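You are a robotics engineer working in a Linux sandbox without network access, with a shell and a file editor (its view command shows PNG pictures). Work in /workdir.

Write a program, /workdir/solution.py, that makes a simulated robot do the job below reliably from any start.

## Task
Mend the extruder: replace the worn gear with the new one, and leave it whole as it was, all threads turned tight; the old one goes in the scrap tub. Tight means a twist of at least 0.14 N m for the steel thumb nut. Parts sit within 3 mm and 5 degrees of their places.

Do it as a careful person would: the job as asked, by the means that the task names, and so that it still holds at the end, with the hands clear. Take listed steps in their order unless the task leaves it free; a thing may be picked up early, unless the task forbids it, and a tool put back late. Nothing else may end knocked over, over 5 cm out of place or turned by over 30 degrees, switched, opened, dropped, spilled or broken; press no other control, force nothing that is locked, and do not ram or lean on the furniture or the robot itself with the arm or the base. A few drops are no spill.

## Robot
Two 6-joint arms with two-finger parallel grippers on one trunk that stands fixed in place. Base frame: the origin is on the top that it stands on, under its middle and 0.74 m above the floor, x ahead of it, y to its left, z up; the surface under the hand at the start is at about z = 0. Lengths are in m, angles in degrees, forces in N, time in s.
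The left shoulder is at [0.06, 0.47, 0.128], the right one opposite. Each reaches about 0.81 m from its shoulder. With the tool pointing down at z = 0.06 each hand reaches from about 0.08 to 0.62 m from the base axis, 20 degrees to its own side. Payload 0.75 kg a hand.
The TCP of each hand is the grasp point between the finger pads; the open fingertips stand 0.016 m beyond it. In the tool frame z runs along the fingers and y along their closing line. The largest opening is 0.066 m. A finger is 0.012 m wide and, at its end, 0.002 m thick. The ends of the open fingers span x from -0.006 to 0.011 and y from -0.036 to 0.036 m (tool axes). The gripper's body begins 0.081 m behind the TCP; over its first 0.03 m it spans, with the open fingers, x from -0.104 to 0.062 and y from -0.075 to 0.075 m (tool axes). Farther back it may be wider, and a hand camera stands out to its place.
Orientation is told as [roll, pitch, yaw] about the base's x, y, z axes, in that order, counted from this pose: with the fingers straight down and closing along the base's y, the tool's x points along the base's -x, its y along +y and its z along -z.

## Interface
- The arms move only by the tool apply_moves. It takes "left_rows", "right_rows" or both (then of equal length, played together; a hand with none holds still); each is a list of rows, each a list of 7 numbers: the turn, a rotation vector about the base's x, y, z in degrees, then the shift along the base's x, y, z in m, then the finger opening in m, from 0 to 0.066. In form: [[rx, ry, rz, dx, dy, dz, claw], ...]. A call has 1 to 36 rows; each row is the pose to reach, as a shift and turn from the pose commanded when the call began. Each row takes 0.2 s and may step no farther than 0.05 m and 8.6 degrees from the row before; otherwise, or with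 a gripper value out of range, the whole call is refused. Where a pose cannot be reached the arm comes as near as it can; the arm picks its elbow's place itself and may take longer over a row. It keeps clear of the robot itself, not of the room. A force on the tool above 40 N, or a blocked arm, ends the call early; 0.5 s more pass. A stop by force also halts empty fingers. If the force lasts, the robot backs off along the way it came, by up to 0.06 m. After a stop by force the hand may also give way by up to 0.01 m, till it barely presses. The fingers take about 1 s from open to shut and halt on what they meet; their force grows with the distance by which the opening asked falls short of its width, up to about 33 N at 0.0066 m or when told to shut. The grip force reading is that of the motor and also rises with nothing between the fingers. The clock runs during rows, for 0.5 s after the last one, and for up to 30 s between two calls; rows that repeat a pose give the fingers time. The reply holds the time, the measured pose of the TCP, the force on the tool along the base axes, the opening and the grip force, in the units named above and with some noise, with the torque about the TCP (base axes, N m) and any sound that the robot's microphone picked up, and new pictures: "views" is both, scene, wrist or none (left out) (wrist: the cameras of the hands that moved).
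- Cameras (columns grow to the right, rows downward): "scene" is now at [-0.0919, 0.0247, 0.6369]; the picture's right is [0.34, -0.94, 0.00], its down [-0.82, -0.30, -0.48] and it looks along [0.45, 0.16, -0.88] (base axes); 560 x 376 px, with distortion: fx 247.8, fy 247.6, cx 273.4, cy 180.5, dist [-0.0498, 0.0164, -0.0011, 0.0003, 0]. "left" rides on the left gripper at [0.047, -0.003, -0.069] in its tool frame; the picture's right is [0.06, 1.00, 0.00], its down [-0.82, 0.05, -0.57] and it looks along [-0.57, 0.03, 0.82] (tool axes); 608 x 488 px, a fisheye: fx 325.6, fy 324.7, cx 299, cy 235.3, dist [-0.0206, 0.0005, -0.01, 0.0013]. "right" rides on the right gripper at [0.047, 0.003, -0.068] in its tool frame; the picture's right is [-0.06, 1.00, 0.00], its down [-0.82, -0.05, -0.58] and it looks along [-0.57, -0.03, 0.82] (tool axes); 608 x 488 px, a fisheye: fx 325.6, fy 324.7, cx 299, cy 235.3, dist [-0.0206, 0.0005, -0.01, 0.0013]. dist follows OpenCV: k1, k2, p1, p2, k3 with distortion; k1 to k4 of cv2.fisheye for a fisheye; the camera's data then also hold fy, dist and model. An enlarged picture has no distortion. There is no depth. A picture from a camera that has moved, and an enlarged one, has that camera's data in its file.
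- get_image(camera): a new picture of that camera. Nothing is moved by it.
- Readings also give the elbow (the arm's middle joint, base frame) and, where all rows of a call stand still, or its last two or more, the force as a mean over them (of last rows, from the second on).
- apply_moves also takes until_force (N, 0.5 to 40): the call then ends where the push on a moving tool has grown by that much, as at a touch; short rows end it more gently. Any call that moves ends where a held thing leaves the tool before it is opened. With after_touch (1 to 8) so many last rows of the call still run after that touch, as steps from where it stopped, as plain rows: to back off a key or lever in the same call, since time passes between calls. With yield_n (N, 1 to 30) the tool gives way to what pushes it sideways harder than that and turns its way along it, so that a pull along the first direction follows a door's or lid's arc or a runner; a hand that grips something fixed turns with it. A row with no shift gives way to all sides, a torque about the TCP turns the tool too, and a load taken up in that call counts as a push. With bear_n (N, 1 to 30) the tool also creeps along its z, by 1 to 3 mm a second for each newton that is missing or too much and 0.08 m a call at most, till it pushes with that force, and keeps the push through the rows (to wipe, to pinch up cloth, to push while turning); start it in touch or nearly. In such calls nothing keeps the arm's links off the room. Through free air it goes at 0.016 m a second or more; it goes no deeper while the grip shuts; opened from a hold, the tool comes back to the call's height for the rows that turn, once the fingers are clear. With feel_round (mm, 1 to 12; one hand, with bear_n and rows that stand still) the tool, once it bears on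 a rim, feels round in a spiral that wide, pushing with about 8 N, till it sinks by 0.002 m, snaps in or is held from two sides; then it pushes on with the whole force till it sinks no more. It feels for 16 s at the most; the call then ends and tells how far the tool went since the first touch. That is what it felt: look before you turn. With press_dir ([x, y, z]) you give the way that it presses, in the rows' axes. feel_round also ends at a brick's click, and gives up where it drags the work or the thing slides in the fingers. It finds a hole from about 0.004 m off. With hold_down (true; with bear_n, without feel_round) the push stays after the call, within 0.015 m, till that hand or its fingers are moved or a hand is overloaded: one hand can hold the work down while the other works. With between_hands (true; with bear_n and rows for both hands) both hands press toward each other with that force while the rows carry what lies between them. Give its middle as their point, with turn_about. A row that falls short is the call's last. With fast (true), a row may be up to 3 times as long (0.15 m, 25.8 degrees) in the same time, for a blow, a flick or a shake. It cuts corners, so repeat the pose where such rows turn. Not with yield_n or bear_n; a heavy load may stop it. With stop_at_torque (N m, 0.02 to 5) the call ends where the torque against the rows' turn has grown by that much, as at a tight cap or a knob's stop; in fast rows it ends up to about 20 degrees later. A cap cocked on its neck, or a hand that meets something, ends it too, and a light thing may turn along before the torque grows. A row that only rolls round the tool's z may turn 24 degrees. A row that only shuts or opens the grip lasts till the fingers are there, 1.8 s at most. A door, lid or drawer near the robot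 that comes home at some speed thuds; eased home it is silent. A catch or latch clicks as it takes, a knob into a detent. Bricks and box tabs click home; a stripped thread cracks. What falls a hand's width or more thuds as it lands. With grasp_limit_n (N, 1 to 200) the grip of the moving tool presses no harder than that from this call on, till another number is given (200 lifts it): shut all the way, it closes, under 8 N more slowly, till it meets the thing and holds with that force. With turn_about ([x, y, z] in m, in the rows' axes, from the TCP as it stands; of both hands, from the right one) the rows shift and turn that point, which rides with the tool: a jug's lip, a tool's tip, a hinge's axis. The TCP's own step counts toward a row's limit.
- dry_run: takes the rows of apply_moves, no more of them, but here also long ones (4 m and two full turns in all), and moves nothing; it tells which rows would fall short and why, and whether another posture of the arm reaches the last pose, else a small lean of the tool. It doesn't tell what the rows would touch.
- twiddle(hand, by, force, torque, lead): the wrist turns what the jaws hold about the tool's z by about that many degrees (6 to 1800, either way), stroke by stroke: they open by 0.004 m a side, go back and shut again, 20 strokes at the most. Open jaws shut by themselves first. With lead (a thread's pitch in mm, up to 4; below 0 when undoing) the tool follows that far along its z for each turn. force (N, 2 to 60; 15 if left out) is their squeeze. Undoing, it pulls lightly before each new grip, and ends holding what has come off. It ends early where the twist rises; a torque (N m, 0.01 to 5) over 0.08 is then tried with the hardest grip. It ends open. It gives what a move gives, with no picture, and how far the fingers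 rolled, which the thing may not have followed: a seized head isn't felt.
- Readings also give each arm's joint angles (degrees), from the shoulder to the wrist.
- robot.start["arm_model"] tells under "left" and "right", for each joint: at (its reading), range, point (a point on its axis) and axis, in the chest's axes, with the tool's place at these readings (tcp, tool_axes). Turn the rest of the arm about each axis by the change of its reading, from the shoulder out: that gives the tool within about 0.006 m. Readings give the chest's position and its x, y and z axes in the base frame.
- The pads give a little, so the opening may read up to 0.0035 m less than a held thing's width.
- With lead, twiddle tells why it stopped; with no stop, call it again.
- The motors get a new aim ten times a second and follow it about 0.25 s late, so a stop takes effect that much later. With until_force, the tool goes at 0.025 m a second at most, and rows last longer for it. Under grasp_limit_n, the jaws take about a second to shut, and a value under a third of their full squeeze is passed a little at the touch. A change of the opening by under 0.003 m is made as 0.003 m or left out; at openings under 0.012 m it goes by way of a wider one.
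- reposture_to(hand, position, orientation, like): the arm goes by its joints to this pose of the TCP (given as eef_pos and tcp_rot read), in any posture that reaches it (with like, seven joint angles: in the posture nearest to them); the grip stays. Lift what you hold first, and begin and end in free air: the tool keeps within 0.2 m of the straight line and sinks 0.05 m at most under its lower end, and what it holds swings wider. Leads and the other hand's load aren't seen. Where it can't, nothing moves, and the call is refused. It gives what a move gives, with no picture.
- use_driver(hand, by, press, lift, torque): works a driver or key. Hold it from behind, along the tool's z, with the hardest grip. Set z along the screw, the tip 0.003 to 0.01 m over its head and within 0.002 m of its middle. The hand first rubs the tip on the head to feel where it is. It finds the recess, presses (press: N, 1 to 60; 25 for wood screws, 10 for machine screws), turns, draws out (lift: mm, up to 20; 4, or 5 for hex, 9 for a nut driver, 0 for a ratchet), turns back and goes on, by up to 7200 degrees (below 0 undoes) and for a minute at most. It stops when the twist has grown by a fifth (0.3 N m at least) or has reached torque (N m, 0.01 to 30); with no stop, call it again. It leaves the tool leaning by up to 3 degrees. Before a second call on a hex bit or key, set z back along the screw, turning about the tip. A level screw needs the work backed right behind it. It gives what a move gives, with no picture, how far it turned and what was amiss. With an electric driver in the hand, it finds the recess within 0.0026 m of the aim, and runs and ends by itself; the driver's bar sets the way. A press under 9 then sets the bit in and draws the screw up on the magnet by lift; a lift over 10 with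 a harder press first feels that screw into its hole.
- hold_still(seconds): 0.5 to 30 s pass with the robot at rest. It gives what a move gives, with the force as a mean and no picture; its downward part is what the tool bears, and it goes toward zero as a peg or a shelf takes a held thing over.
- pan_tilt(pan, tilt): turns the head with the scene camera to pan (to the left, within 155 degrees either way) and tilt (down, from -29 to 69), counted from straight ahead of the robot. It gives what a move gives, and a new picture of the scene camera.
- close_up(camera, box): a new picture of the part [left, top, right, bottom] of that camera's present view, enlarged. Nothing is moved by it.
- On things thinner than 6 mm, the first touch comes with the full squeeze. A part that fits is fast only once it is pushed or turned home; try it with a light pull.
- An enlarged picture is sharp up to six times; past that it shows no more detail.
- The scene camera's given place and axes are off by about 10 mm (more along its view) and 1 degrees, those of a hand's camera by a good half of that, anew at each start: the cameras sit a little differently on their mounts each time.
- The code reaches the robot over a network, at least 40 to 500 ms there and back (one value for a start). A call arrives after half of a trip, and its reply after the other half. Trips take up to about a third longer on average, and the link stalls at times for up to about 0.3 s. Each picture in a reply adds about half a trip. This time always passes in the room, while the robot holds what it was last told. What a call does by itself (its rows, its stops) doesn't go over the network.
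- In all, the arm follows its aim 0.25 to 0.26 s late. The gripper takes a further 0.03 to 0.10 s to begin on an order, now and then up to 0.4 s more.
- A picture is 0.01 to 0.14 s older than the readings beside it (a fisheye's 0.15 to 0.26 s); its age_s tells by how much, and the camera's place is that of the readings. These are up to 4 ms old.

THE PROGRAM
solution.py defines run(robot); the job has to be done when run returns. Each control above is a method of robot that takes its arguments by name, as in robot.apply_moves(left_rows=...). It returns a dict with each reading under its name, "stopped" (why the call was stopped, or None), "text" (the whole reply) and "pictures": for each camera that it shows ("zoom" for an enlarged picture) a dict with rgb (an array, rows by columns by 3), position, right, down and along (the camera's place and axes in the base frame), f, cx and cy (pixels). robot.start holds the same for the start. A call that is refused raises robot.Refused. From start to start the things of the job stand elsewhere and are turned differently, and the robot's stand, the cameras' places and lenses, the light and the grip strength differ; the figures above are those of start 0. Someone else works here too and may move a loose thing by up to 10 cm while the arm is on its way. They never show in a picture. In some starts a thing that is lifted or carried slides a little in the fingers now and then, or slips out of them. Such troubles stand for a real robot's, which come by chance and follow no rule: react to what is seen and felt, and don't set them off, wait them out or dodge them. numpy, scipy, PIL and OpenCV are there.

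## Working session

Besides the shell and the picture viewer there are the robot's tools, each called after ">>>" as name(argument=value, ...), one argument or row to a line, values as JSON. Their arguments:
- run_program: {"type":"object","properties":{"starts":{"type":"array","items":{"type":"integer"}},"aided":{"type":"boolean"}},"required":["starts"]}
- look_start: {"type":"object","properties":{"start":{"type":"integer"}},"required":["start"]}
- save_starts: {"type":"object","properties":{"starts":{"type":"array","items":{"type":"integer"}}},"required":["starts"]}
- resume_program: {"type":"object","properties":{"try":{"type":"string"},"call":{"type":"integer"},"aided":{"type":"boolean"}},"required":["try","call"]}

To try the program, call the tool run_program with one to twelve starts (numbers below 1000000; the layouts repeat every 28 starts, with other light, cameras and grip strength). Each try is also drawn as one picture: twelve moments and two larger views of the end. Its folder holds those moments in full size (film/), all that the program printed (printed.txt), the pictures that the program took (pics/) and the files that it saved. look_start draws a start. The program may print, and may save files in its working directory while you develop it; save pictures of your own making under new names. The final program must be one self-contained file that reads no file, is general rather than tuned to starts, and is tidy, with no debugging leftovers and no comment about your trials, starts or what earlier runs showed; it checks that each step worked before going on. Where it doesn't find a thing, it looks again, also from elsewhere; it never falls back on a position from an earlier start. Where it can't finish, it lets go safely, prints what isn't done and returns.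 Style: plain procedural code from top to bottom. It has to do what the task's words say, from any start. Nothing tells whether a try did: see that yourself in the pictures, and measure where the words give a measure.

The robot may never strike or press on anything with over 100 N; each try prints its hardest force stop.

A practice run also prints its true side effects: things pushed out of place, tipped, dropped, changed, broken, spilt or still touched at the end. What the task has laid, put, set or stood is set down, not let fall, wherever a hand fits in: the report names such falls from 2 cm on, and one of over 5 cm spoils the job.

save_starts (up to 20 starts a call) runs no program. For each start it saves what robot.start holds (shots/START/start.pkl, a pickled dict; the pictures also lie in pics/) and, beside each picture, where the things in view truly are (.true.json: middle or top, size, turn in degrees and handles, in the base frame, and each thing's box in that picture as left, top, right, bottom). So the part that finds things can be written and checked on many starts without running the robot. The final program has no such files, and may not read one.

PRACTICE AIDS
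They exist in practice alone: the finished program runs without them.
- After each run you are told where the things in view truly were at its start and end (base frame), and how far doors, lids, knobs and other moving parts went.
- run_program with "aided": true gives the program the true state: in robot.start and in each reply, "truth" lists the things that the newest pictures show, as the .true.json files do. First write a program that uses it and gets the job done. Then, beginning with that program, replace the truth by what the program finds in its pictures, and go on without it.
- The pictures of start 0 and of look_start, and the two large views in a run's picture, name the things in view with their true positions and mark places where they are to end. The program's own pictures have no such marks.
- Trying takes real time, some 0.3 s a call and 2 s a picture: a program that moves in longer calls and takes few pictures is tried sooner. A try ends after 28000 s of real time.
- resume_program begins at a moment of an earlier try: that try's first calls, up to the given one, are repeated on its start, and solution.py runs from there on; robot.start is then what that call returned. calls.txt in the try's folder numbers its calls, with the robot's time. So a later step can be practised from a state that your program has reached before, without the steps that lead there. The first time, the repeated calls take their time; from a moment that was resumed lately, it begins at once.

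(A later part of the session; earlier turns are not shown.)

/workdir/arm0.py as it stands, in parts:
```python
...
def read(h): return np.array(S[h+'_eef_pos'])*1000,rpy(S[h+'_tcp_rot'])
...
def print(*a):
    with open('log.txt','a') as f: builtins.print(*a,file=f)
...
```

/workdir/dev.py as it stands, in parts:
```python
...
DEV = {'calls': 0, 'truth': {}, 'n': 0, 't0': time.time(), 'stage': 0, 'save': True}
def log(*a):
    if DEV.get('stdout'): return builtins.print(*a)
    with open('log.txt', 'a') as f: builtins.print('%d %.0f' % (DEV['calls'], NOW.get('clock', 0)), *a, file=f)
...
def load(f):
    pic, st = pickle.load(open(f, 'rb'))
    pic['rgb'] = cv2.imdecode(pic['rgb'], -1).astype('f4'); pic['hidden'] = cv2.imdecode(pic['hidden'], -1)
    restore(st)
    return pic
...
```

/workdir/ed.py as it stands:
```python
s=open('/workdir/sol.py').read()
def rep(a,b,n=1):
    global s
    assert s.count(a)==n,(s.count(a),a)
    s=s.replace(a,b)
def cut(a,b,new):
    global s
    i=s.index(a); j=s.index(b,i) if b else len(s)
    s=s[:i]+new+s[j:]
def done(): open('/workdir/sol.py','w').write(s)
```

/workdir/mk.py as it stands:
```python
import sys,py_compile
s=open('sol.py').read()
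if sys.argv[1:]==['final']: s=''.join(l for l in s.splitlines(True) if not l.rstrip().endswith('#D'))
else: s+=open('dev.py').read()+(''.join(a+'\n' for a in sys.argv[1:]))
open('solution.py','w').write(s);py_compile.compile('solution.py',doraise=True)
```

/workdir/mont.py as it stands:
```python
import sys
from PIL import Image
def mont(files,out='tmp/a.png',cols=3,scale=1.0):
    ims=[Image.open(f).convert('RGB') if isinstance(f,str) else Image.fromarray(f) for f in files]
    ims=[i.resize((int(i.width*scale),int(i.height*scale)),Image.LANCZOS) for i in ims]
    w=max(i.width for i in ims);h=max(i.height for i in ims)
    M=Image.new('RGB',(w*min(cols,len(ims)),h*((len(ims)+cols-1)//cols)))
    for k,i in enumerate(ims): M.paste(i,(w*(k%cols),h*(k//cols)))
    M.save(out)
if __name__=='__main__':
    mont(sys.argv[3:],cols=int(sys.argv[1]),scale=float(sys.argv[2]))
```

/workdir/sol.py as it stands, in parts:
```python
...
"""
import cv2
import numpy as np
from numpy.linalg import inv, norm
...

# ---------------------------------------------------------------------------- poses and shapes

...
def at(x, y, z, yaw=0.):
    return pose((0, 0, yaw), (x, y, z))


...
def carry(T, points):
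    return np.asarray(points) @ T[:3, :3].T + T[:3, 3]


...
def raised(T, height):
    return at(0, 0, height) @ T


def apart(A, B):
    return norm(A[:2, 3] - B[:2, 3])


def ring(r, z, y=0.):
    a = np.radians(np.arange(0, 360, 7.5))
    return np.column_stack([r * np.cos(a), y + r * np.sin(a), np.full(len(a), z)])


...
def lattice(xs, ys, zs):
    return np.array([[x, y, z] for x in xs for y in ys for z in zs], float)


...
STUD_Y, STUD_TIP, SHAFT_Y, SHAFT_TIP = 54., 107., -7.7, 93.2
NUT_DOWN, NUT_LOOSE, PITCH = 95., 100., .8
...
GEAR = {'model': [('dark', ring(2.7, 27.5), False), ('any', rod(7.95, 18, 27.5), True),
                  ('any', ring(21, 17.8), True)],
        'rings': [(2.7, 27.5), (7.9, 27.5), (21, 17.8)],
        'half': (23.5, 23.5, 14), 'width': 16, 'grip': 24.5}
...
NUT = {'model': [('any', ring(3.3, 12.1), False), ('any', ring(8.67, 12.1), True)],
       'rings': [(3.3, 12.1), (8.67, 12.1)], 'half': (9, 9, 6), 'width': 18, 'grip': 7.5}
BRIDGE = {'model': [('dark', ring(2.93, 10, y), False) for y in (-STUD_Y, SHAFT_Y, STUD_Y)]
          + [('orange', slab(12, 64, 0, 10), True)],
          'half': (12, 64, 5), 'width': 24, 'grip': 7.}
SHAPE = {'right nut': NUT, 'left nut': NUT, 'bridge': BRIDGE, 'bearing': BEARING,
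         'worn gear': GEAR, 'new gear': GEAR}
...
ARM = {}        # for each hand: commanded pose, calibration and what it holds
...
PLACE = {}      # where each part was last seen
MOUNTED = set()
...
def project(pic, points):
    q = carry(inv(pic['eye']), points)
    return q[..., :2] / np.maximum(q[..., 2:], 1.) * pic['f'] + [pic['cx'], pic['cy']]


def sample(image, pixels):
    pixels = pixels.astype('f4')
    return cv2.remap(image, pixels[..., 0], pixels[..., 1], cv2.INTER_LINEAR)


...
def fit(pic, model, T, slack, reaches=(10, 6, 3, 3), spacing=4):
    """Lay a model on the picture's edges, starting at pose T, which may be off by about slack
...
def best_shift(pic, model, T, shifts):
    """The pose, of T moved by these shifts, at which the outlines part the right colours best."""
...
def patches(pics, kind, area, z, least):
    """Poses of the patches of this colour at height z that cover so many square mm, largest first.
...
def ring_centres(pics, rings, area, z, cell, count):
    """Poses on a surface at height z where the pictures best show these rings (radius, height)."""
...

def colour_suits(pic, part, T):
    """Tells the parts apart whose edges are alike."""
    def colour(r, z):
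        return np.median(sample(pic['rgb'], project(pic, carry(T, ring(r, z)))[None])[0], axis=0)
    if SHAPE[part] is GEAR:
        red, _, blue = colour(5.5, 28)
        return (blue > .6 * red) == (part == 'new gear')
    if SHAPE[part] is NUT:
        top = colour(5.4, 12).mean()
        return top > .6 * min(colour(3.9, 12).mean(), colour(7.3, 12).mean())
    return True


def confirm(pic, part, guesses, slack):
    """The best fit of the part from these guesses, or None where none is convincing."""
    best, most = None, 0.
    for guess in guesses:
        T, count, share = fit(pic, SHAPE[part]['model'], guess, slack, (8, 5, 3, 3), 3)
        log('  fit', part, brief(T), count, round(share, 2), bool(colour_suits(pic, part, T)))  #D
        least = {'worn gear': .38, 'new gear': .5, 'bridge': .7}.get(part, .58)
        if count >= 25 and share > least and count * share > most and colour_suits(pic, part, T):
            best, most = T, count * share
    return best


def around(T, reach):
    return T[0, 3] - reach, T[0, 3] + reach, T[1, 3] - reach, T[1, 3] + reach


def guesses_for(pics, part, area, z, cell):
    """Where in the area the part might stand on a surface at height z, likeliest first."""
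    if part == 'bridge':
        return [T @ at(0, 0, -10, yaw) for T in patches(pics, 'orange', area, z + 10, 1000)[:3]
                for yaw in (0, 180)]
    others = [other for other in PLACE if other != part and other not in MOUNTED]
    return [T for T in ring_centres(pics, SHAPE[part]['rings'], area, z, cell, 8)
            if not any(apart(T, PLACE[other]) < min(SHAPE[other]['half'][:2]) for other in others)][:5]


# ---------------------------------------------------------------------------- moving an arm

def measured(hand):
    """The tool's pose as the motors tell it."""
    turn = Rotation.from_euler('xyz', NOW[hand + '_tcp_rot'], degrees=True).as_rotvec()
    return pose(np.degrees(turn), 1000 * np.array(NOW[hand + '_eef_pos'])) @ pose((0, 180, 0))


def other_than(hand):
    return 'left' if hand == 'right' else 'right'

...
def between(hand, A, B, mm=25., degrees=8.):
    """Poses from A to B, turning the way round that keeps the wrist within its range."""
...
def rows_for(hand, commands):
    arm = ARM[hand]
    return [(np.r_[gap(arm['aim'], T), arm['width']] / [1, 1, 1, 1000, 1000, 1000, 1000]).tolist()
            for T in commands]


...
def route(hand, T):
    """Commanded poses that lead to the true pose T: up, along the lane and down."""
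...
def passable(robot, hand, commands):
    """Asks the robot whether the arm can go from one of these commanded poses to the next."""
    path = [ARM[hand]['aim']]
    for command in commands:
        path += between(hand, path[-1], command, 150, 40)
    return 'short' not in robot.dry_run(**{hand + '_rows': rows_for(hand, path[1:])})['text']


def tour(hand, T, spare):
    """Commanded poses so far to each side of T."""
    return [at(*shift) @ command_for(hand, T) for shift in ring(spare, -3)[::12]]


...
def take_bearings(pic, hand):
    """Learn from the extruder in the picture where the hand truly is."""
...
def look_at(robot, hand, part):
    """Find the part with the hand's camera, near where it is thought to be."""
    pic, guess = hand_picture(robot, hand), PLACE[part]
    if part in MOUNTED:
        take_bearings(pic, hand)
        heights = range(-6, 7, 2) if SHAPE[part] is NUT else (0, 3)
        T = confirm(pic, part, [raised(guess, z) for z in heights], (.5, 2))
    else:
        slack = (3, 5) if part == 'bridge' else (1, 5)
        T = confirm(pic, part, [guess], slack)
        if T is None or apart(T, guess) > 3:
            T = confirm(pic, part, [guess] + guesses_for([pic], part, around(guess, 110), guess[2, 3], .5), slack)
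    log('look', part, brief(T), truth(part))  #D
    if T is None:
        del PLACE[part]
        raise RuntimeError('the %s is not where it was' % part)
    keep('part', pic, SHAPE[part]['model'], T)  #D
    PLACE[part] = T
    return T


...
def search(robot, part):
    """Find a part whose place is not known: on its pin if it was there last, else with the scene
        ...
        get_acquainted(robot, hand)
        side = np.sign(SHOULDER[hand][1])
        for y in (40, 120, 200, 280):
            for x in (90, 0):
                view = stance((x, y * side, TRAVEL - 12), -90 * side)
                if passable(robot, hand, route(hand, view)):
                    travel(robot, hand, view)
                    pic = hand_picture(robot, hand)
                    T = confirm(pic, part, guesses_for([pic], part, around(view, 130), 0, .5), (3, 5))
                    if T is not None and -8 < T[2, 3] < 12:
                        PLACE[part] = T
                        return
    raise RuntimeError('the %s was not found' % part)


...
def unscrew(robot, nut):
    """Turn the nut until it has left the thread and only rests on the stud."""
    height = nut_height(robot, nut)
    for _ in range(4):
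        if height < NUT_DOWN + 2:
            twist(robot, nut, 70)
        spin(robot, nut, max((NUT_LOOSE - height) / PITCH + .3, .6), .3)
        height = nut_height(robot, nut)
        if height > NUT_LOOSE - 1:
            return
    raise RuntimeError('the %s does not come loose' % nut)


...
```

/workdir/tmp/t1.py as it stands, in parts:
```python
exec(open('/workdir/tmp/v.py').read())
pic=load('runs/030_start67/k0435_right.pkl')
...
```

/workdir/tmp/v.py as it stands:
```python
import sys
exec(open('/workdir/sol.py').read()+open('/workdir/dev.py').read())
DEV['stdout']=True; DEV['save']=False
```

```bash
cd /workdir && python3 - <<'EOF'
exec(open('tmp/v.py').read())
from mont import mont
ims=[]
for f in ['k0525_right','k0551_right','k0570_right','k0542_scene']:
    p=load('runs/034_start115/%s.pkl'%f); print(p['rgb'].shape)
    ims.append(p['rgb'].astype('u1'))
mont(ims,cols=2,scale=.9)
EOF
```

```text
(608, 608, 3)
(608, 608, 3)
(608, 608, 3)
(375, 560, 3)
```

View /workdir/tmp/a.png

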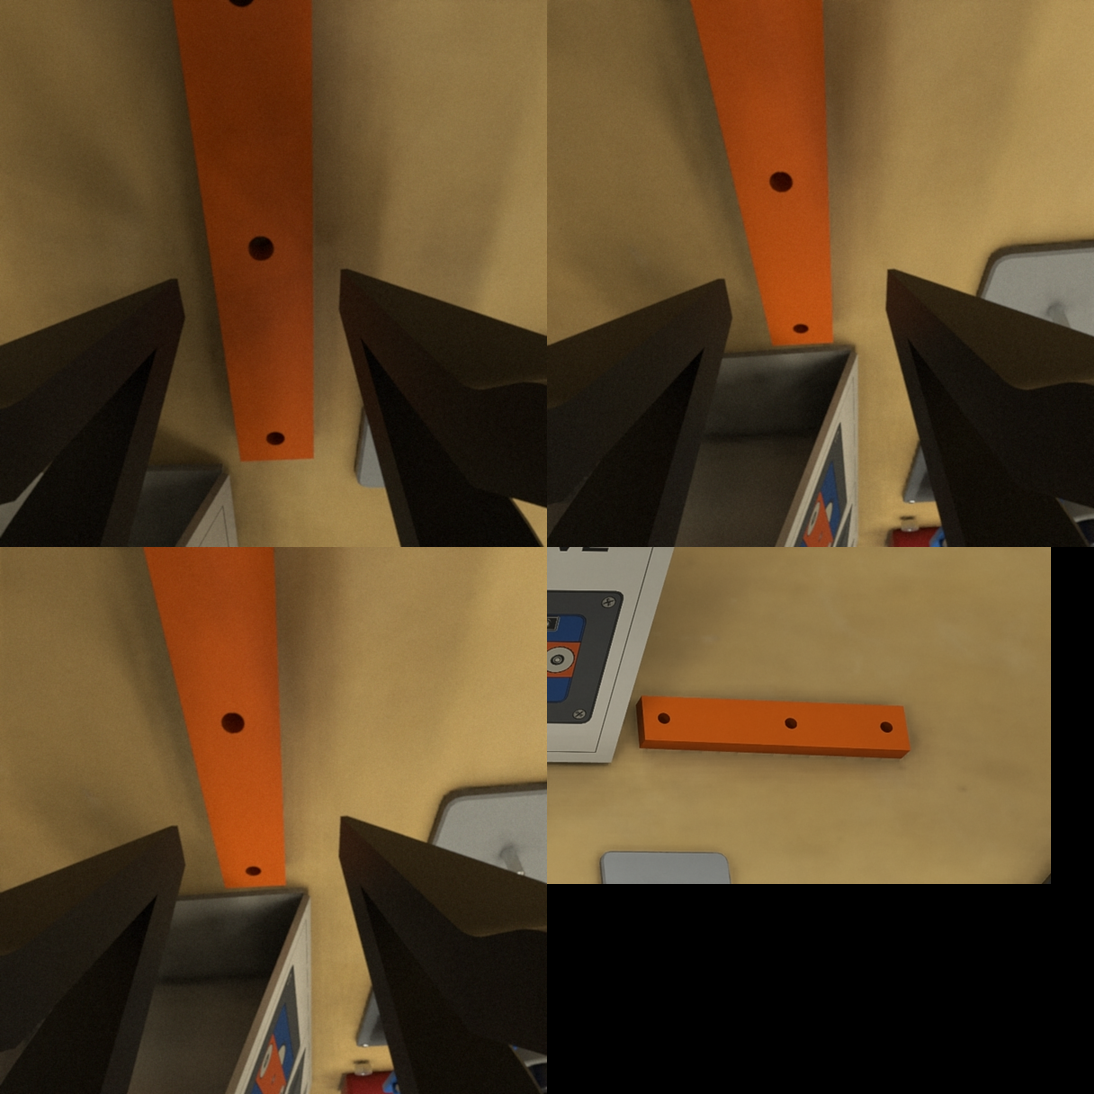

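```bash
cd /workdir && awk '$1==551 || $1==570' runs/034_start115/log.txt | cut -c1-160; for s in 118 139; do grep -v "  fit \|  lower" runs/034_start$s/log.txt | sed -n '/STAGE scrap/,/STAGE mount new/p' | cut -c1-170; done
```

```text
551 881   fit bridge (201.3 -274.1 0.0 y-2.5 t0.8) 0 0.0 True
551 881   fit bridge (201.3 -274.1 0.0 y-2.5 t0.8) 0 0.0 True
551 881   fit bridge (209.2 -260.9 5.1 y-3.5 t0.5) 266 0.69 True
551 881   fit bridge (209.2 -260.9 5.1 y176.5 t0.6) 266 0.7 True
551 881 look bridge None T(201 -270 5 y-92.0 t180)
551 881 TROUBLE mount bridge the bridge is not where it was T(201 -270 5 y-92.0 t180)
570 911   fit bridge (201.3 -274.1 0.0 y-2.5 t0.8) 0 0.0 True
570 911   fit bridge (201.3 -274.1 0.0 y-2.5 t0.8) 0 0.0 True
570 911   fit bridge (209.0 -260.2 5.2 y-3.6 t0.9) 274 0.72 True
570 911   fit bridge (209.0 -260.2 5.2 y176.4 t0.9) 274 0.73 True
570 911 look bridge (209.0 -260.2 5.2 y176.4 t0.9) T(201 -270 5 y-92.0 t180)
570 911 TROUBLE mount bridge the bridge has been moved T(201 -270 5 y-92.0 t180)
243 410 ==== STAGE scrap worn gear real 319
248 419 tub (137.6 86.0 30.0 y-4.7 t0.0) T(123 75 4 y-95.0 tNone) (123 75 15 y-95.0 t0)
248 419 leaflet (285.0 -118.0 0.0 y-0.0 t0.0) 154 T(264 -70 142 y-90.0 t0)
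249 419 choose left (111.2 -68.8 84.5 y-90.0 t0.0) roll -5 cost -12.8 8
252 427 mount left 165 0.6 [ 0.17 -0.29 -0.19  7.41 -5.05 -5.55]
252 427 bearings left 237 0.75 change [-0.21  3.59 -0.88 15.98 14.56  3.96]
255 431 bearings left 248 0.81 change [-0.27 -0.26 -0.11  0.5   0.37 -0.63]
255 431 look worn gear (111.4 -65.9 48.9 y-0.2 t0.6) T(95 -78 62 y-90.0 t0)
256 434   approach [-1.39  0.17 -0.03 -0.76 -1.74  6.23]
257 434 bearings left 196 0.74 change [-0.19 -0.16  0.24 -0.36 -0.25  0.27]
257 434 look worn gear (111.5 -65.7 49.2 y-0.3 t0.8) T(95 -78 62 y-90.0 t0)
258 437   approach [-1.55 -0.07 -0.26 -0.69 -1.93  7.47]
259 440   approach [-0.84 -0.06 -0.1   0.21  0.77 -6.43]
260 443   approach [-1.43 -0.06  0.13 -0.29 -0.13  4.97]
261 446   approach [-1.44 -0.06 -0.07  0.21 -0.33  1.77]
265 450 gripped worn gear 14.5 [ 1.3  0.1 -0.1 -0.7 -0.2 -0.6] 29.2
336 454 TROUBLE scrap worn gear no hand gets there T(95 -78 122 y-92.0 t1)
341 466 choose left (69.6 177.7 36.0 y-90.0 t0.9) roll -2 cost -26.0 8
348 479 put worn gear 5.3 T(52 168 14 y-88.0 t1)
352 482 look worn gear (70.8 181.1 0.7 y0.0 t0.5) T(52 169 14 y-88.0 t0)
357 490 tub (137.5 86.1 30.0 y-4.7 t0.0) T(123 75 4 y-95.0 tNone) (123 75 15 y-95.0 t0)
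357 490 leaflet (285.0 -118.0 0.0 y-0.0 t0.0) 154 T(264 -70 142 y-90.0 t0)
358 490 choose left (71.0 178.5 37.2 y-90.0 t0.0) roll -2 cost -13.0 8
361 497 look worn gear (70.1 180.7 0.7 y-0.2 t0.6) T(52 169 14 y-88.0 t0)
362 500   approach [-0.46 -0.23 -0.13  1.18 -1.06 -1.96]
363 500 look worn gear (70.4 181.5 1.7 y-0.5 t0.4) T(52 169 14 y-88.0 t0)
364 503   approach [-0.67 -0.13 -0.32  1.05 -0.85 -1.37]
365 506   approach [-0.74 -0.04 -0.02 -0.45 -0.35 -0.67]
370 511 gripped worn gear 14.5 [ 0.7  0.  -0.2 -0.  -0.2 -0.9] 29.0
372 513 choose left (138.7 83.7 39.6 y-64.7 t0.4) roll 14 cost -14.7 8
381 528 put worn gear 2.3 T(120 75 18 y-63.0 t1)
385 532 look worn gear (138.2 88.0 3.8 y24.9 t0.4) T(120 75 18 y-63.0 t0)
390 540 tub (137.6 85.9 30.0 y-4.7 t0.0) T(123 75 4 y-95.0 tNone) (123 75 15 y-95.0 t0)
390 540 leaflet (285.0 -118.0 0.0 y-0.0 t0.0) 154 T(264 -70 142 y-90.0 t0)
390 540 ==== STAGE mount new gear real 484
291 456 ==== STAGE scrap worn gear real 347
296 464 tub (85.5 161.6 30.0 y0.8 t0.0) T(95 150 4 y-90.0 tNone) (95 150 15 y-90.0 t0)
296 464 leaflet (271.5 -126.5 0.0 y1.1 t0.0) 214 T(271 -139 142 y-90.0 t0)
297 464 choose left (91.3 -114.8 85.7 y-90.0 t12.0) roll -3 cost -9.2 8
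300 472 mount left 139 0.55 [-0.17  0.11  0.58  0.99 -0.9  -5.05]
300 472 bearings left 294 0.83 change [ 1.74  1.22  0.98 -1.11 17.92 -2.57]
304 477 bearings left 265 0.91 change [-0.34 -0.15  0.01  1.11  1.21 -0.8 ]
304 477 look worn gear (91.2 -114.5 48.7 y0.7 t0.1) T(95 -128 62 y-90.0 t0)
305 481   approach [-1.62  0.13 -0.02 -0.31 -1.83  8.03]
306 481 bearings left 245 0.94 change [-0.02 -0.03  0.07  0.41 -0.01 -0.27]
306 481 look worn gear (91.2 -114.2 49.0 y0.6 t0.4) T(95 -128 62 y-90.0 t0)
307 484   approach [-1.7   0.07 -0.07 -0.78 -1.87 13.6 ]
308 487   approach [-1.5   0.07  0.03  0.12  0.83 -3.  ]
312 492 gripped worn gear 14.5 [ 1.8 -0.1 -0.1 -0.3 -0.  -0.5] 32.9
379 495 TROUBLE scrap worn gear no hand gets there T(94 -129 120 y-92.0 t0)
386 510 choose left (139.8 60.1 37.2 y-60.0 t10.4) roll 21 cost -26.8 8
399 531 put worn gear -0.6 T(143 46 14 y-61.0 t0)
403 536 look worn gear (139.7 59.5 -0.5 y30.6 t0.5) T(143 46 14 y-61.0 t0)
408 545 tub (85.6 161.6 30.0 y0.7 t0.0) T(95 150 4 y-90.0 tNone) (95 150 15 y-90.0 t0)
408 545 leaflet (271.5 -126.5 0.0 y1.1 t0.0) 214 T(271 -139 142 y-90.0 t0)
409 545 choose left (137.4 59.4 36.0 y180.0 t0.0) roll -101 cost -11.0 8
413 556 look worn gear (139.4 58.7 -3.3 y30.9 t0.9) T(143 46 14 y-61.0 t0)
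414 560   approach [-0.48 -0.16 -0.15 -0.12 -0.41 -0.73]
415 560 look worn gear (139.8 59.0 -1.7 y30.9 t0.5) T(143 46 14 y-61.0 t0)
416 563   approach [-0.58 -0.06 -0.35 -0.09 -1.19 -0.25]
421 568 gripped worn gear 14.6 [ 0.5  0.1  0.  -0.2  0.7 -1.8] 32.5
423 570 choose left (85.3 159.1 38.7 y-89.3 t1.0) roll -5 cost -14.9 8
436 592 put worn gear -2.4 T(88 149 18 y29.0 t1)
440 597 look worn gear (85.1 162.6 0.6 y121.1 t0.2) T(87 149 18 y30.0 t0)
445 604 tub (85.5 161.5 30.0 y0.8 t0.0) T(95 150 4 y-90.0 tNone) (95 150 15 y-90.0 t0)
445 604 leaflet (271.5 -126.5 0.0 y1.1 t0.0) 214 T(271 -139 142 y-90.0 t0)
445 604 ==== STAGE mount new gear real 539
```

```bash
cd /workdir && python3 - <<'EOF'
import glob,re
for f in sorted(glob.glob('runs/03[1-4]_start*/log.txt')):
    L=open(f).read().split('\n'); out=[]; stage=''
    for i,l in enumerate(L):
        if 'STAGE' in l: stage=l
        if 'gripped' in l and 'nut' in l and 'take_off' in stage:
            j=max(k for k in range(i) if ' look ' in L[k])
            est=re.search(r'nut \(\S+ \S+ (\S+)',L[j]).group(1)
            ts=re.findall(r'\((\S+) (\S+) (\d+) y(\S+) t(\d+)\)',L[j].split('T(',1)[1].join(['(','']))
            z=[t[2]+'/y'+t[3][:-2] for t in ts if int(t[2])>102]
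            out.append('%s %s %s'%(est,z,'SLIP' if 'left the tool' in L[i+1] else ''))
    print(f[5:17],' | '.join(out))
EOF
```

```text
031_start45/ 100.1 ['106/y-80']  | 100.0 ['106/y-125'] 
031_start59/ 100.2 ['106/y80']  | 100.0 ['106/y131'] 
031_start61/ 100.2 ['106/y31']  | 99.6 ['106/y-135'] 
031_start62/ 100.0 ['106/y32']  | 100.2 ['106/y49'] 
031_start67/ 100.1 ['106/y50']  | 99.5 ['106/y-142'] 
031_start68/ 100.2 ['106/y21']  | 99.8 ['106/y-177'] 
031_start72/ 100.0 ['106/y9']  | 99.9 ['106/y143'] 
031_start78/ 100.2 ['106/y18']  | 99.6 ['106/y-46'] 
032_start103 100.3 ['106/y-8']  | 99.9 ['106/y-48'] 
032_start104 100.0 ['106/y15']  | 99.8 ['106/y-101'] 
032_start105 100.0 ['106/y146']  | 99.8 ['106/y173'] 
032_start107 100.3 ['106/y39']  | 99.3 ['106/y-176'] 
032_start108 100.0 ['106/y-4']  | 99.7 ['106/y108'] 
032_start85/ 100.1 ['105/y73'] SLIP | 100.7 ['106/y-66']  | 99.8 ['106/y-37'] 
032_start86/ 100.5 ['106/y100']  | 99.6 ['106/y-176'] 
032_start92/ 99.9 ['106/y98']  | 99.8 ['106/y-141'] 
032_start94/ 100.1 ['106/y25']  | 99.8 ['106/y-159'] 
032_start98/ 100.2 ['106/y-19']  | 99.6 ['106/y-129'] 
032_start99/ 99.9 ['106/y104']  | 99.8 ['106/y171'] 
033_start98/ 
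034_start112 100.0 ['106/y54']  | 99.8 ['106/y-173'] 
034_start113 100.3 ['106/y-9']  | 99.5 ['106/y66'] 
034_start114 100.1 ['106/y69']  | 99.7 ['106/y151'] 
034_start115 100.3 ['106/y-41']  | 99.6 ['105/y-154'] SLIP | 100.2 ['106/y98'] 
034_start116 100.2 ['106/y-78']  | 99.8 ['106/y-175'] 
034_start117 100.4 ['106/y-84']  | 99.6 ['106/y154'] 
034_start118 100.0 ['106/y-152']  | 99.9 ['106/y107'] 
034_start119 100.1 ['106/y19']  | 99.7 ['106/y174'] 
034_start121 100.2 ['105/y169'] SLIP | 100.3 ['106/y25']  | 99.6 ['106/y-20'] 
034_start137 100.0 ['106/y-176']  | 99.8 ['106/y-95'] 
034_start138 99.8 ['106/y161']  | 100.1 ['106/y146'] 
034_start139 100.2 ['105/y-163'] SLIP | 100.6 ['106/y47']  | 99.9 ['106/y-79'] 
```

View /workdir/runs/034_start115/k0570_part.jpg

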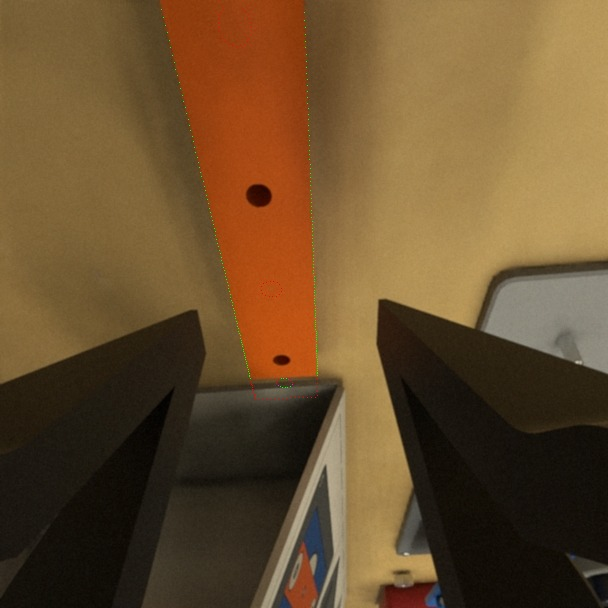

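```bash
cd /workdir
ls runs/034_start139/s0*.pkl | tr '\n' ' '
python3 mk.py "
def main(robot):
    global passable
    def passable(robot, hand, commands):
        path = [ARM[hand]['aim']]
        for command in commands:
            path += between(hand, path[-1], command, 150, 40)
        text = robot.dry_run(**{hand + '_rows': rows_for(hand, path[1:])})['text']
        log('DRY', len(path), text[:700])
        if DEV['calls'] > 320: raise KeyError
        return 'short' not in text
    resume(robot,'034_start139/s0291.pkl',6)"
```

```text
runs/034_start139/s0000.pkl runs/034_start139/s0010.pkl runs/034_start139/s0148.pkl runs/034_start139/s0234.pkl runs/034_start139/s0262.pkl runs/034_start139/s0291.pkl runs/034_start139/s0445.pkl runs/034_start139/s0491.pkl runs/034_start139/s0530.pkl runs/034_start139/s0572.pkl runs/034_start139/s0656.pkl runs/034_start139/s0740.pkl runs/034_start139/s0800.pkl runs/034_start139/s0859.pkl 
```

>>> resume_program(
  try="034_start139",
  call=291,
  aided=true,
)

```text
start 139: the program crashed; ended at 501 s after 30 calls; force stops 0; side effects: ex worn is still touched; picture: runs/035_start139/film.png
truly, at the start (base frame, m): new gear middle [0.14, -0.248, 0.014], turned 70.0 degrees; gear bridge middle [0.095, -0.12, 0.09], turned -90.0 degrees; steel thumb nut middle [0.095, -0.066, 0.101], turned -90.0 degrees; steel thumb nut middle [0.095, -0.174, 0.101], turned -90.0 degrees; worn gear middle [0.095, -0.128, 0.062], turned -90.0 degrees; scrap tub top [0.095, 0.15, 0.004], turned -90.0 degrees; leaflet middle [0.271, -0.139, 0.142], turned -90.0 degrees; gear holder middle [0.105, -0.31, 0.009], turned -90.0 degrees
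truly, at the end (base frame, m): new gear middle [0.14, -0.248, 0.014], turned 70.0 degrees; gear bearing middle [0.003, -0.234, 0.004], turned -90.0 degrees; gear bridge middle [0.043, -0.284, 0.005], turned -91.0 degrees; steel thumb nut middle [-0.038, -0.202, 0.006], turned -49.0 degrees; steel thumb nut middle [-0.039, -0.242, 0.006], turned 77.0 degrees; worn gear middle [0.095, -0.128, 0.121], turned -92.0 degrees; scrap tub top [0.095, 0.15, 0.004], turned -90.0 degrees; leaflet middle [0.271, -0.139, 0.142], turned -90.0 degrees; gear holder middle [0.105, -0.31, 0.009], turned -90.0 degrees; scrap tub middle [0.095, 0.15, 0.015], turned -90.0 degrees
Traceback (most recent call last):
  File "solution.py", line 1373, in run
    try: main(robot)
         ~~~~^^^^^^^
  File "solution.py", line 1391, in main
    resume(robot,'034_start139/s0291.pkl',6)
    ~~~~~~^^^^^^^^^^^^^^^^^^^^^^^^^^^^^^^^^^
  File "solution.py", line 1379, in resume
    for action, part in STEPS[st['step']:last]: persist(robot, action, part)
                                                ~~~~~~~^^^^^^^^^^^^^^^^^^^^^
  File "solution.py", line 1273, in persist
    action(robot, thing)
    ~~~~~~^^^^^^^^^^^^^^
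  File "solution.py", line 1043, in scrap
    put_down(robot, hand, [(abs(y) / 3, floor @ at(0, y, 0)) for y in (0, -15, 15)], 'tub')
    ~~~~~~~~^^^^^^^^^^^^^^^^^^^^^^^^^^^^^^^^^^^^^^^^^^^^^^^^^^^^^^^^^^^^^^^^^^^^^^^^^^^^^^^
  File "solution.py", line 991, in put_down
    _, T = choose(robot, [option for option in options if within_reach(hand, option[2], 10)][:400], ignored)
           ~~~~~~^^^^^^^^^^^^^^^^^^^^^^^^^^^^^^^^^^^^^^^^^^^^^^^^^^^^^^^^^^^^^^^^^^^^^^^^^^^^^^^^^^^^^^^^^^^
  File "solution.py", line 659, in choose
    if passable(robot, hand, route(hand, raised(T, 40)) + tour(hand, T, spare)):
       ~~~~~~~~^^^^^^^^^^^^^^^^^^^^^^^^^^^^^^^^^^^^^^^^^^^^^^^^^^^^^^^^^^^^^^^^
  File "solution.py", line 1389, in passable
    if DEV['calls'] > 320: raise KeyError
                           ^^^^^^^^^^^^^^
KeyError
```

```bash
cd /workdir && grep -A3 DRY runs/035_start139/log.txt | cut -c1-750 | head -30; grep -n "lower\|gripped\|approach" runs/035_start139/log.txt | cut -c1-150
```

```text
297 464 DRY 13 every row is in reach
297 464 choose left (91.3 -114.8 85.7 y-90.0 t12.0) roll -3 cost -9.2 8
300 472 mount left 138 0.54 [-0.17  0.11  0.59  0.99 -0.9  -5.05]
300 472 bearings left 295 0.83 change [ 1.71  1.21  0.92 -0.96 18.27 -2.36]
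--
315 499 DRY 11 left hand would fall short: row 1, 2 (row 1: the arm is stretched; short by 0.005 m and 0.0 degrees; another posture of the arm reaches the last pose)
316 499 DRY 14 left hand would fall short: row 1, 2 (row 1: the arm is stretched; short by 0.005 m and 0.0 degrees; another posture of the arm reaches the last pose)
317 499 DRY 14 left hand would fall short: row 1, 2 (row 1: the arm is stretched; short by 0.005 m and 0.0 degrees; another posture of the arm reaches the last pose)
318 499 DRY 15 left hand would fall short: row 1, 2 (row 1: the arm is stretched; short by 0.005 m and 0.0 degrees; another posture of the arm reaches the last pose)
319 499 DRY 15 left hand would fall short: row 1, 2 (row 1: the arm is stretched; short by 0.005 m and 0.0 degrees; another posture of the arm reaches the last pose)
320 499 DRY 16 left hand would fall short: row 1, 2 (row 1: the arm is stretched; short by 0.005 m and 0.0 degrees; another posture of the arm reaches the last pose)
321 499 DRY 16 left hand would fall short: row 1, 2 (row 1: the arm is stretched; short by 0.005 m and 0.0 degrees; another posture of the arm reaches the last pose)
321 499 CRASH Traceback (most recent call last):
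  File "solution.py", line 1373, in run
    try: main(robot)
12:305 480   approach [-1.65 -0.02  0.13 -0.61 -1.67  9.65]
17:307 484   approach [-1.61 -0.04  0.   -0.48 -1.55  9.01]
18:308 487   approach [-1.12  0.06 -0.03 -0.08  1.15 -5.39]
19:309 490   approach [-1.72  0.06 -0.02 -0.48 -0.35  3.41]
20:310 493   approach [-2.21 -0.04  0.11  0.42 -0.95  6.71]
21:311 494   lower [  90.8 -113.2   87.8] [-1.7 -2.2 17.2] [1.1, -18.2, 2.8]
22:312 495   lower [  90.7 -113.1   87.5] [-1.6 -2.3 16. ] [1.4, -2.8, 0.0]
23:313 496 gripped worn gear 14.5 [ 1.9  0.  -0.  -0.3  0.4  0.7] 33.0
```

```bash
cd /workdir && python3 - <<'EOF'
exec(open('/workdir/ed.py').read())
rep('''import cv2
import numpy as np''', '''import re

import cv2
import numpy as np''')
cut('def passable(robot, hand, commands):', 'def tour(hand, T, spare):', '''def passable(robot, hand, commands, exempt=0):
    """Asks the robot whether the arm can go from one of these commanded poses to the next.
    It may be at full stretch in so many rows at the beginning."""
    path = [ARM[hand]['aim']]
    for command in commands:
        path += between(hand, path[-1], command, 150, 40)
    text = robot.dry_run(**{hand + '_rows': rows_for(hand, path[1:])})['text']
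    rows = [int(row) for row in re.findall(r'\\d+', text.split('(')[0])]
    return 'short' not in text or 'stretched' in text and max(rows, default=99) <= exempt


''')
rep("route(hand, raised(T, 40)) + tour(hand, T, spare)):", "route(hand, raised(T, 40)) + tour(hand, T, spare), 2):")
rep("max((NUT_LOOSE - height) / PITCH + .3, .6), .3)", "max((NUT_LOOSE - height) / PITCH, 0) + .9, .3)")
done()
EOF
sed -n '/^def look_at/,/^def find_extruder/p' sol.py | head -5; ls runs/03[1-4]_start*/k*_right.pkl | wc -l; du -sh runs; df -h /workdir | tail -1
```

```text
def look_at(robot, hand, part):
    """Find the part with the hand's camera, near where it is thought to be."""
    pic, guess = hand_picture(robot, hand), PLACE[part]
    if part in MOUNTED:
        take_bearings(pic, hand)
1509
4.8G	runs
/dev/vda        252G  6.3G   75G   8% /
```

```bash
cd /workdir && python3 - <<'EOF'
exec(open('/workdir/ed.py').read())
cut('def colour_suits(pic, part, T):', 'def confirm(', '''def colour_suits(pic, part, T):
    """Tells the parts apart whose edges are alike, and the bridge's ends by its middle hole."""
    def colour(r, z, y=0.):
        return np.median(sample(pic['rgb'], project(pic, carry(T, ring(r, z, y)))[None])[0], axis=0)
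    if SHAPE[part] is GEAR:
        red, _, blue = colour(5.5, 28)
        return (blue > .6 * red) == (part == 'new gear')
    if SHAPE[part] is NUT:
        top = colour(5.4, 12).mean()
        return top > .6 * min(colour(3.9, 12).mean(), colour(7.3, 12).mean())
    if part == 'bridge':
        log('   hole', colour(2, 10, SHAFT_Y), colour(5.5, 10, SHAFT_Y))  #D
        return colour(2, 10, SHAFT_Y)[0] < .85 * colour(5.5, 10, SHAFT_Y)[0]
    return True


''')
cut('def guesses_for(', '# ------', '''def guesses_for(pics, part, area, z, cell):
    """Where in the area the part might stand on a surface at height z, likeliest first."""
    if part == 'bridge':
        return [T @ at(0, 0, -10, yaw) for T in patches(pics, 'orange', area, z + 10, 1000)[:3]
                for yaw in (0, 180)]
    others = [other for other in PLACE if other != part and other not in MOUNTED]
    return [T for T in ring_centres(pics, SHAPE[part]['rings'], area, z, cell, 8)
            if not any(apart(T, PLACE[other]) < min(SHAPE[other]['half'][:2]) for other in others)][:5]


def guesses_near(pic, part, T, z):
    """Guesses from a hand's picture, which may show the bridge only in part."""
    guesses = guesses_for([pic], part, around(T, 120), z, .5)
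    if part == 'bridge':
        shifts = lattice((-2, 0, 2), range(-40, 41, 2), (0,))
        return [best_shift(pic, BRIDGE['model'], guess, shifts @ guess[:3, :3].T) for guess in guesses]
    return guesses


''')
rep("[guess] + guesses_for([pic], part, around(guess, 110), guess[2, 3], .5), slack)", "[guess] + guesses_near(pic, part, guess, guess[2, 3]), slack)")
rep("guesses_for([pic], part, around(view, 130), 0, .5), (3, 5))", "guesses_near(pic, part, view, 0), (3, 5))")
done()
EOF
cat > tmp/t_bridge.py <<'EOF'
exec(open('/workdir/tmp/v.py').read())
import glob,re
DEV['stdout']=False
rows=[]
def log(*a):
    if a[0]=='   hole': rows.append(a[1][0]/a[2][0])
    if a[0]=='  fit': rows.append(a[2:])
for d in sorted(glob.glob('runs/03[1-4]_start*')):
    out=[]
    for l in open(d+'/log.txt'):
        m=re.match(r'(\d+) \d+ (look|in hand|search) bridge',l)
        if not m: continue
        f='%s/k%04d_%s.pkl'%(d,int(m.group(1)),'scene' if m.group(2)=='search' else 'right')
        try: pic=load(f)
        except FileNotFoundError:
            try: pic=load(f.replace('right','left'))
            except FileNotFoundError: continue
        v=re.findall(r'\((\S+) (\S+) (\S+) y(\S+) t([\d.]+)\)',l.split(' T(')[0])
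        if not v: continue
        x,y,z,yaw,t=map(float,v[0])
        if m.group(2)=='look' and 'bridge' in MOUNTED:
            try: take_bearings(pic,'right')
            except RuntimeError: pass
        rows.clear()
        T,c,s=fit(pic,BRIDGE['model'],at(x,y,z,yaw),(6,4),(12,8,5,3,3),3)
        colour_suits(pic,'bridge',T); colour_suits(pic,'bridge',T@at(0,0,0,180))
        out.append('%s%s:%.2f/%.2f(%.2f)'%(m.group(2)[0],'M' if 'bridge' in MOUNTED else '',rows[0],rows[1],s))
    print(d[5:],' '.join(out))
EOF
python3 tmp/t_bridge.py 2>&1 | cut -c1-220
```

```text
031_start45 lM:0.41/1.00(0.89) lM:0.52/1.03(0.92) l:0.28/1.00(1.00) l:0.28/1.00(1.00) l:0.31/1.02(1.00) i:0.93/1.05(0.83) lM:0.41/0.99(0.89)
031_start59 lM:0.35/1.01(0.91) lM:0.51/1.02(0.93) l:0.29/1.00(1.00) l:0.30/1.00(1.00) l:0.37/0.99(1.00) i:0.45/0.99(0.98) lM:0.29/0.99(0.92)
031_start61 lM:0.44/0.99(0.92) lM:0.58/1.03(0.93) l:0.29/1.00(1.00) l:0.29/1.00(1.00) l:0.33/1.00(1.00) i:0.57/1.03(0.92) lM:0.39/0.99(0.91)
031_start62 lM:0.51/1.00(0.92) lM:0.46/1.02(0.88) l:0.30/0.98(1.00) l:0.29/0.99(1.00) l:0.32/0.95(1.00) i:0.64/1.01(0.83) lM:0.47/0.99(0.86)
031_start67 lM:0.47/0.99(0.93) lM:0.59/1.04(0.93) l:0.23/1.00(1.00) l:0.24/1.01(1.00) l:0.27/1.03(1.00) i:0.52/1.01(0.85) lM:0.40/1.01(0.92)
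031_start68 lM:0.42/0.99(0.89) lM:0.52/1.03(0.90) l:0.28/1.00(1.00) l:0.29/1.00(1.00) l:0.33/1.00(1.00) i:0.48/1.01(0.94) lM:0.33/0.99(0.90)
031_start72 lM:0.48/1.00(0.87) lM:0.53/1.02(0.90) l:0.29/1.00(1.00) l:0.31/0.99(1.00) l:0.34/0.98(1.00) i:0.54/1.03(0.85) lM:0.39/1.01(0.87)
031_start78 lM:0.42/1.00(0.86) lM:0.47/1.02(0.90) l:0.31/0.99(1.00) s:0.27/1.00(0.99) l:0.32/0.99(1.00) l:0.38/0.99(1.00) i:0.51/1.02(0.91) lM:0.33/1.00(0.89)
032_start103 lM:0.46/1.00(0.87) lM:0.55/1.02(0.88) l:0.32/1.00(1.00) l:0.32/0.99(1.00) l:0.35/0.98(1.00) i:0.50/1.01(0.89) lM:0.35/0.99(0.87)
032_start104 lM:0.44/1.00(0.88) lM:0.55/1.03(0.90) l:0.31/1.00(1.00) l:0.31/1.00(1.00) l:0.36/1.00(1.00) i:0.55/1.02(0.90) lM:0.33/1.00(0.87)
032_start105 lM:0.47/1.00(0.93) lM:0.52/1.02(0.94) l:0.26/0.99(1.00) l:0.26/0.99(1.00) l:0.31/0.99(1.00) i:0.51/1.01(0.93) lM:0.39/1.00(0.92)
032_start107 lM:0.45/1.00(0.88) lM:0.55/1.04(0.91) l:0.29/0.99(1.00) l:0.27/1.00(1.00) l:0.32/0.98(1.00) i:0.48/1.02(0.94) lM:0.34/1.00(0.88)
032_start108 lM:0.45/0.99(0.84) lM:0.52/1.03(0.84) l:0.26/0.99(1.00) l:0.27/1.00(1.00) l:0.33/0.99(1.00) i:0.49/1.02(0.83) lM:0.30/1.00(0.88)
032_start85 lM:0.53/1.00(0.89) lM:0.54/1.03(0.89) l:0.34/1.00(1.00) l:0.32/0.99(1.00) l:0.38/0.99(1.00) i:0.54/1.02(0.92) lM:0.33/1.01(0.89)
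032_start86 lM:0.44/1.01(0.87) lM:0.57/1.03(0.90) l:0.31/0.99(1.00) l:0.31/0.99(1.00) l:0.32/0.97(1.00) i:0.52/1.00(0.93) lM:0.41/1.01(0.90)
032_start92 lM:0.40/1.01(0.93) lM:0.50/1.02(0.93) l:0.26/0.99(1.00) l:0.27/1.00(1.00) l:0.31/0.98(1.00) i:0.53/1.02(0.92) lM:0.39/0.98(0.93)
032_start94 lM:0.43/0.99(0.88) lM:0.49/1.03(0.91) l:0.30/1.00(1.00) l:0.30/0.99(1.00) l:0.34/1.00(1.00) i:0.47/1.03(0.93) lM:0.33/1.00(0.87)
032_start98 lM:0.43/0.99(0.91) lM:0.57/1.02(0.93) l:0.31/1.00(1.00) l:0.32/0.99(1.00) l:0.33/1.00(1.00) i:0.82/0.99(0.87) lM:0.50/1.00(0.87)
032_start99 lM:0.41/1.01(0.93) lM:0.49/1.03(0.93) l:0.30/0.98(1.00) l:0.29/0.99(1.00) l:0.33/0.98(1.00) i:0.51/1.01(0.92) lM:0.40/1.00(0.91)
033_start98 
034_start112 lM:0.37/1.00(0.93) lM:0.50/1.03(0.93) l:0.29/1.00(1.00) l:0.29/0.99(1.00) l:0.31/1.02(1.00) i:0.50/1.03(0.96) lM:0.34/0.99(0.92)
034_start113 lM:0.44/0.99(0.85) lM:0.51/1.04(0.85) l:0.29/1.00(1.00) l:0.27/0.99(1.00) l:0.31/0.97(1.00) i:0.51/0.98(0.85) lM:0.29/1.02(0.87)
034_start114 lM:0.45/1.00(0.92) lM:0.56/1.02(0.92) l:0.28/0.99(1.00) l:0.29/0.99(1.00) l:0.29/0.97(1.00) i:0.50/0.99(0.93) lM:0.44/1.01(0.91)
034_start115 lM:0.49/1.01(0.86) lM:0.57/1.02(0.90) l:0.28/1.00(1.00) s:0.35/1.00(1.00) l:0.28/1.00(1.00) l:0.35/1.00(1.00) i:0.48/1.02(0.93) l:0.28/1.00(1.00) l:0.25/1.01(1.00) l:0.28/1.01(1.00) s:0.37/1.00(1.00) s:0.37/
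034_start116 lM:0.33/1.00(0.85) lM:0.35/1.00(0.84) l:0.29/0.99(1.00) l:0.27/1.00(1.00) l:0.29/1.00(1.00) i:0.45/1.03(0.84) lM:0.30/0.99(0.88)
034_start117 lM:0.47/1.00(0.92) lM:0.58/1.03(0.92) l:0.31/0.99(1.00) l:0.28/1.01(1.00) l:0.33/0.98(0.99) i:0.57/1.00(0.91) lM:0.58/1.00(0.90)
034_start118 lM:0.38/1.00(0.87) lM:0.45/1.02(0.85) l:0.37/0.98(1.00) l:0.36/0.99(1.00) l:0.43/0.97(1.00) i:0.51/0.99(0.92) lM:0.33/0.99(0.85)
034_start119 lM:0.42/1.00(0.91) lM:0.55/1.02(0.93) l:0.29/0.99(1.00) l:0.29/1.00(1.00) l:0.32/1.00(1.00) i:0.47/1.01(0.93) lM:0.41/0.99(0.91)
034_start121 lM:0.52/1.00(0.86) lM:0.56/1.03(0.88) l:0.27/1.00(1.00) l:0.29/1.00(1.00) l:0.35/1.00(1.00) i:0.53/1.05(0.89) lM:0.38/0.99(0.87)
034_start137 lM:0.40/0.98(0.87) lM:0.49/1.03(0.89) l:0.32/0.99(1.00) l:0.30/0.98(1.00) l:0.32/0.97(1.00) i:0.54/1.01(0.94) lM:0.30/1.00(0.88)
034_start138 lM:0.28/0.99(0.88) lM:0.33/1.01(0.90) l:0.26/1.00(1.00) l:0.26/1.01(1.00) l:0.31/1.01(1.00) i:0.56/1.03(0.93) lM:0.26/0.98(0.87)
034_start139 lM:0.47/1.00(0.94) lM:0.57/1.03(0.93) l:0.25/0.99(1.00) l:0.26/1.01(1.00) l:0.32/0.99(1.00) i:0.45/1.01(0.94) lM:0.34/1.00(0.91)
```

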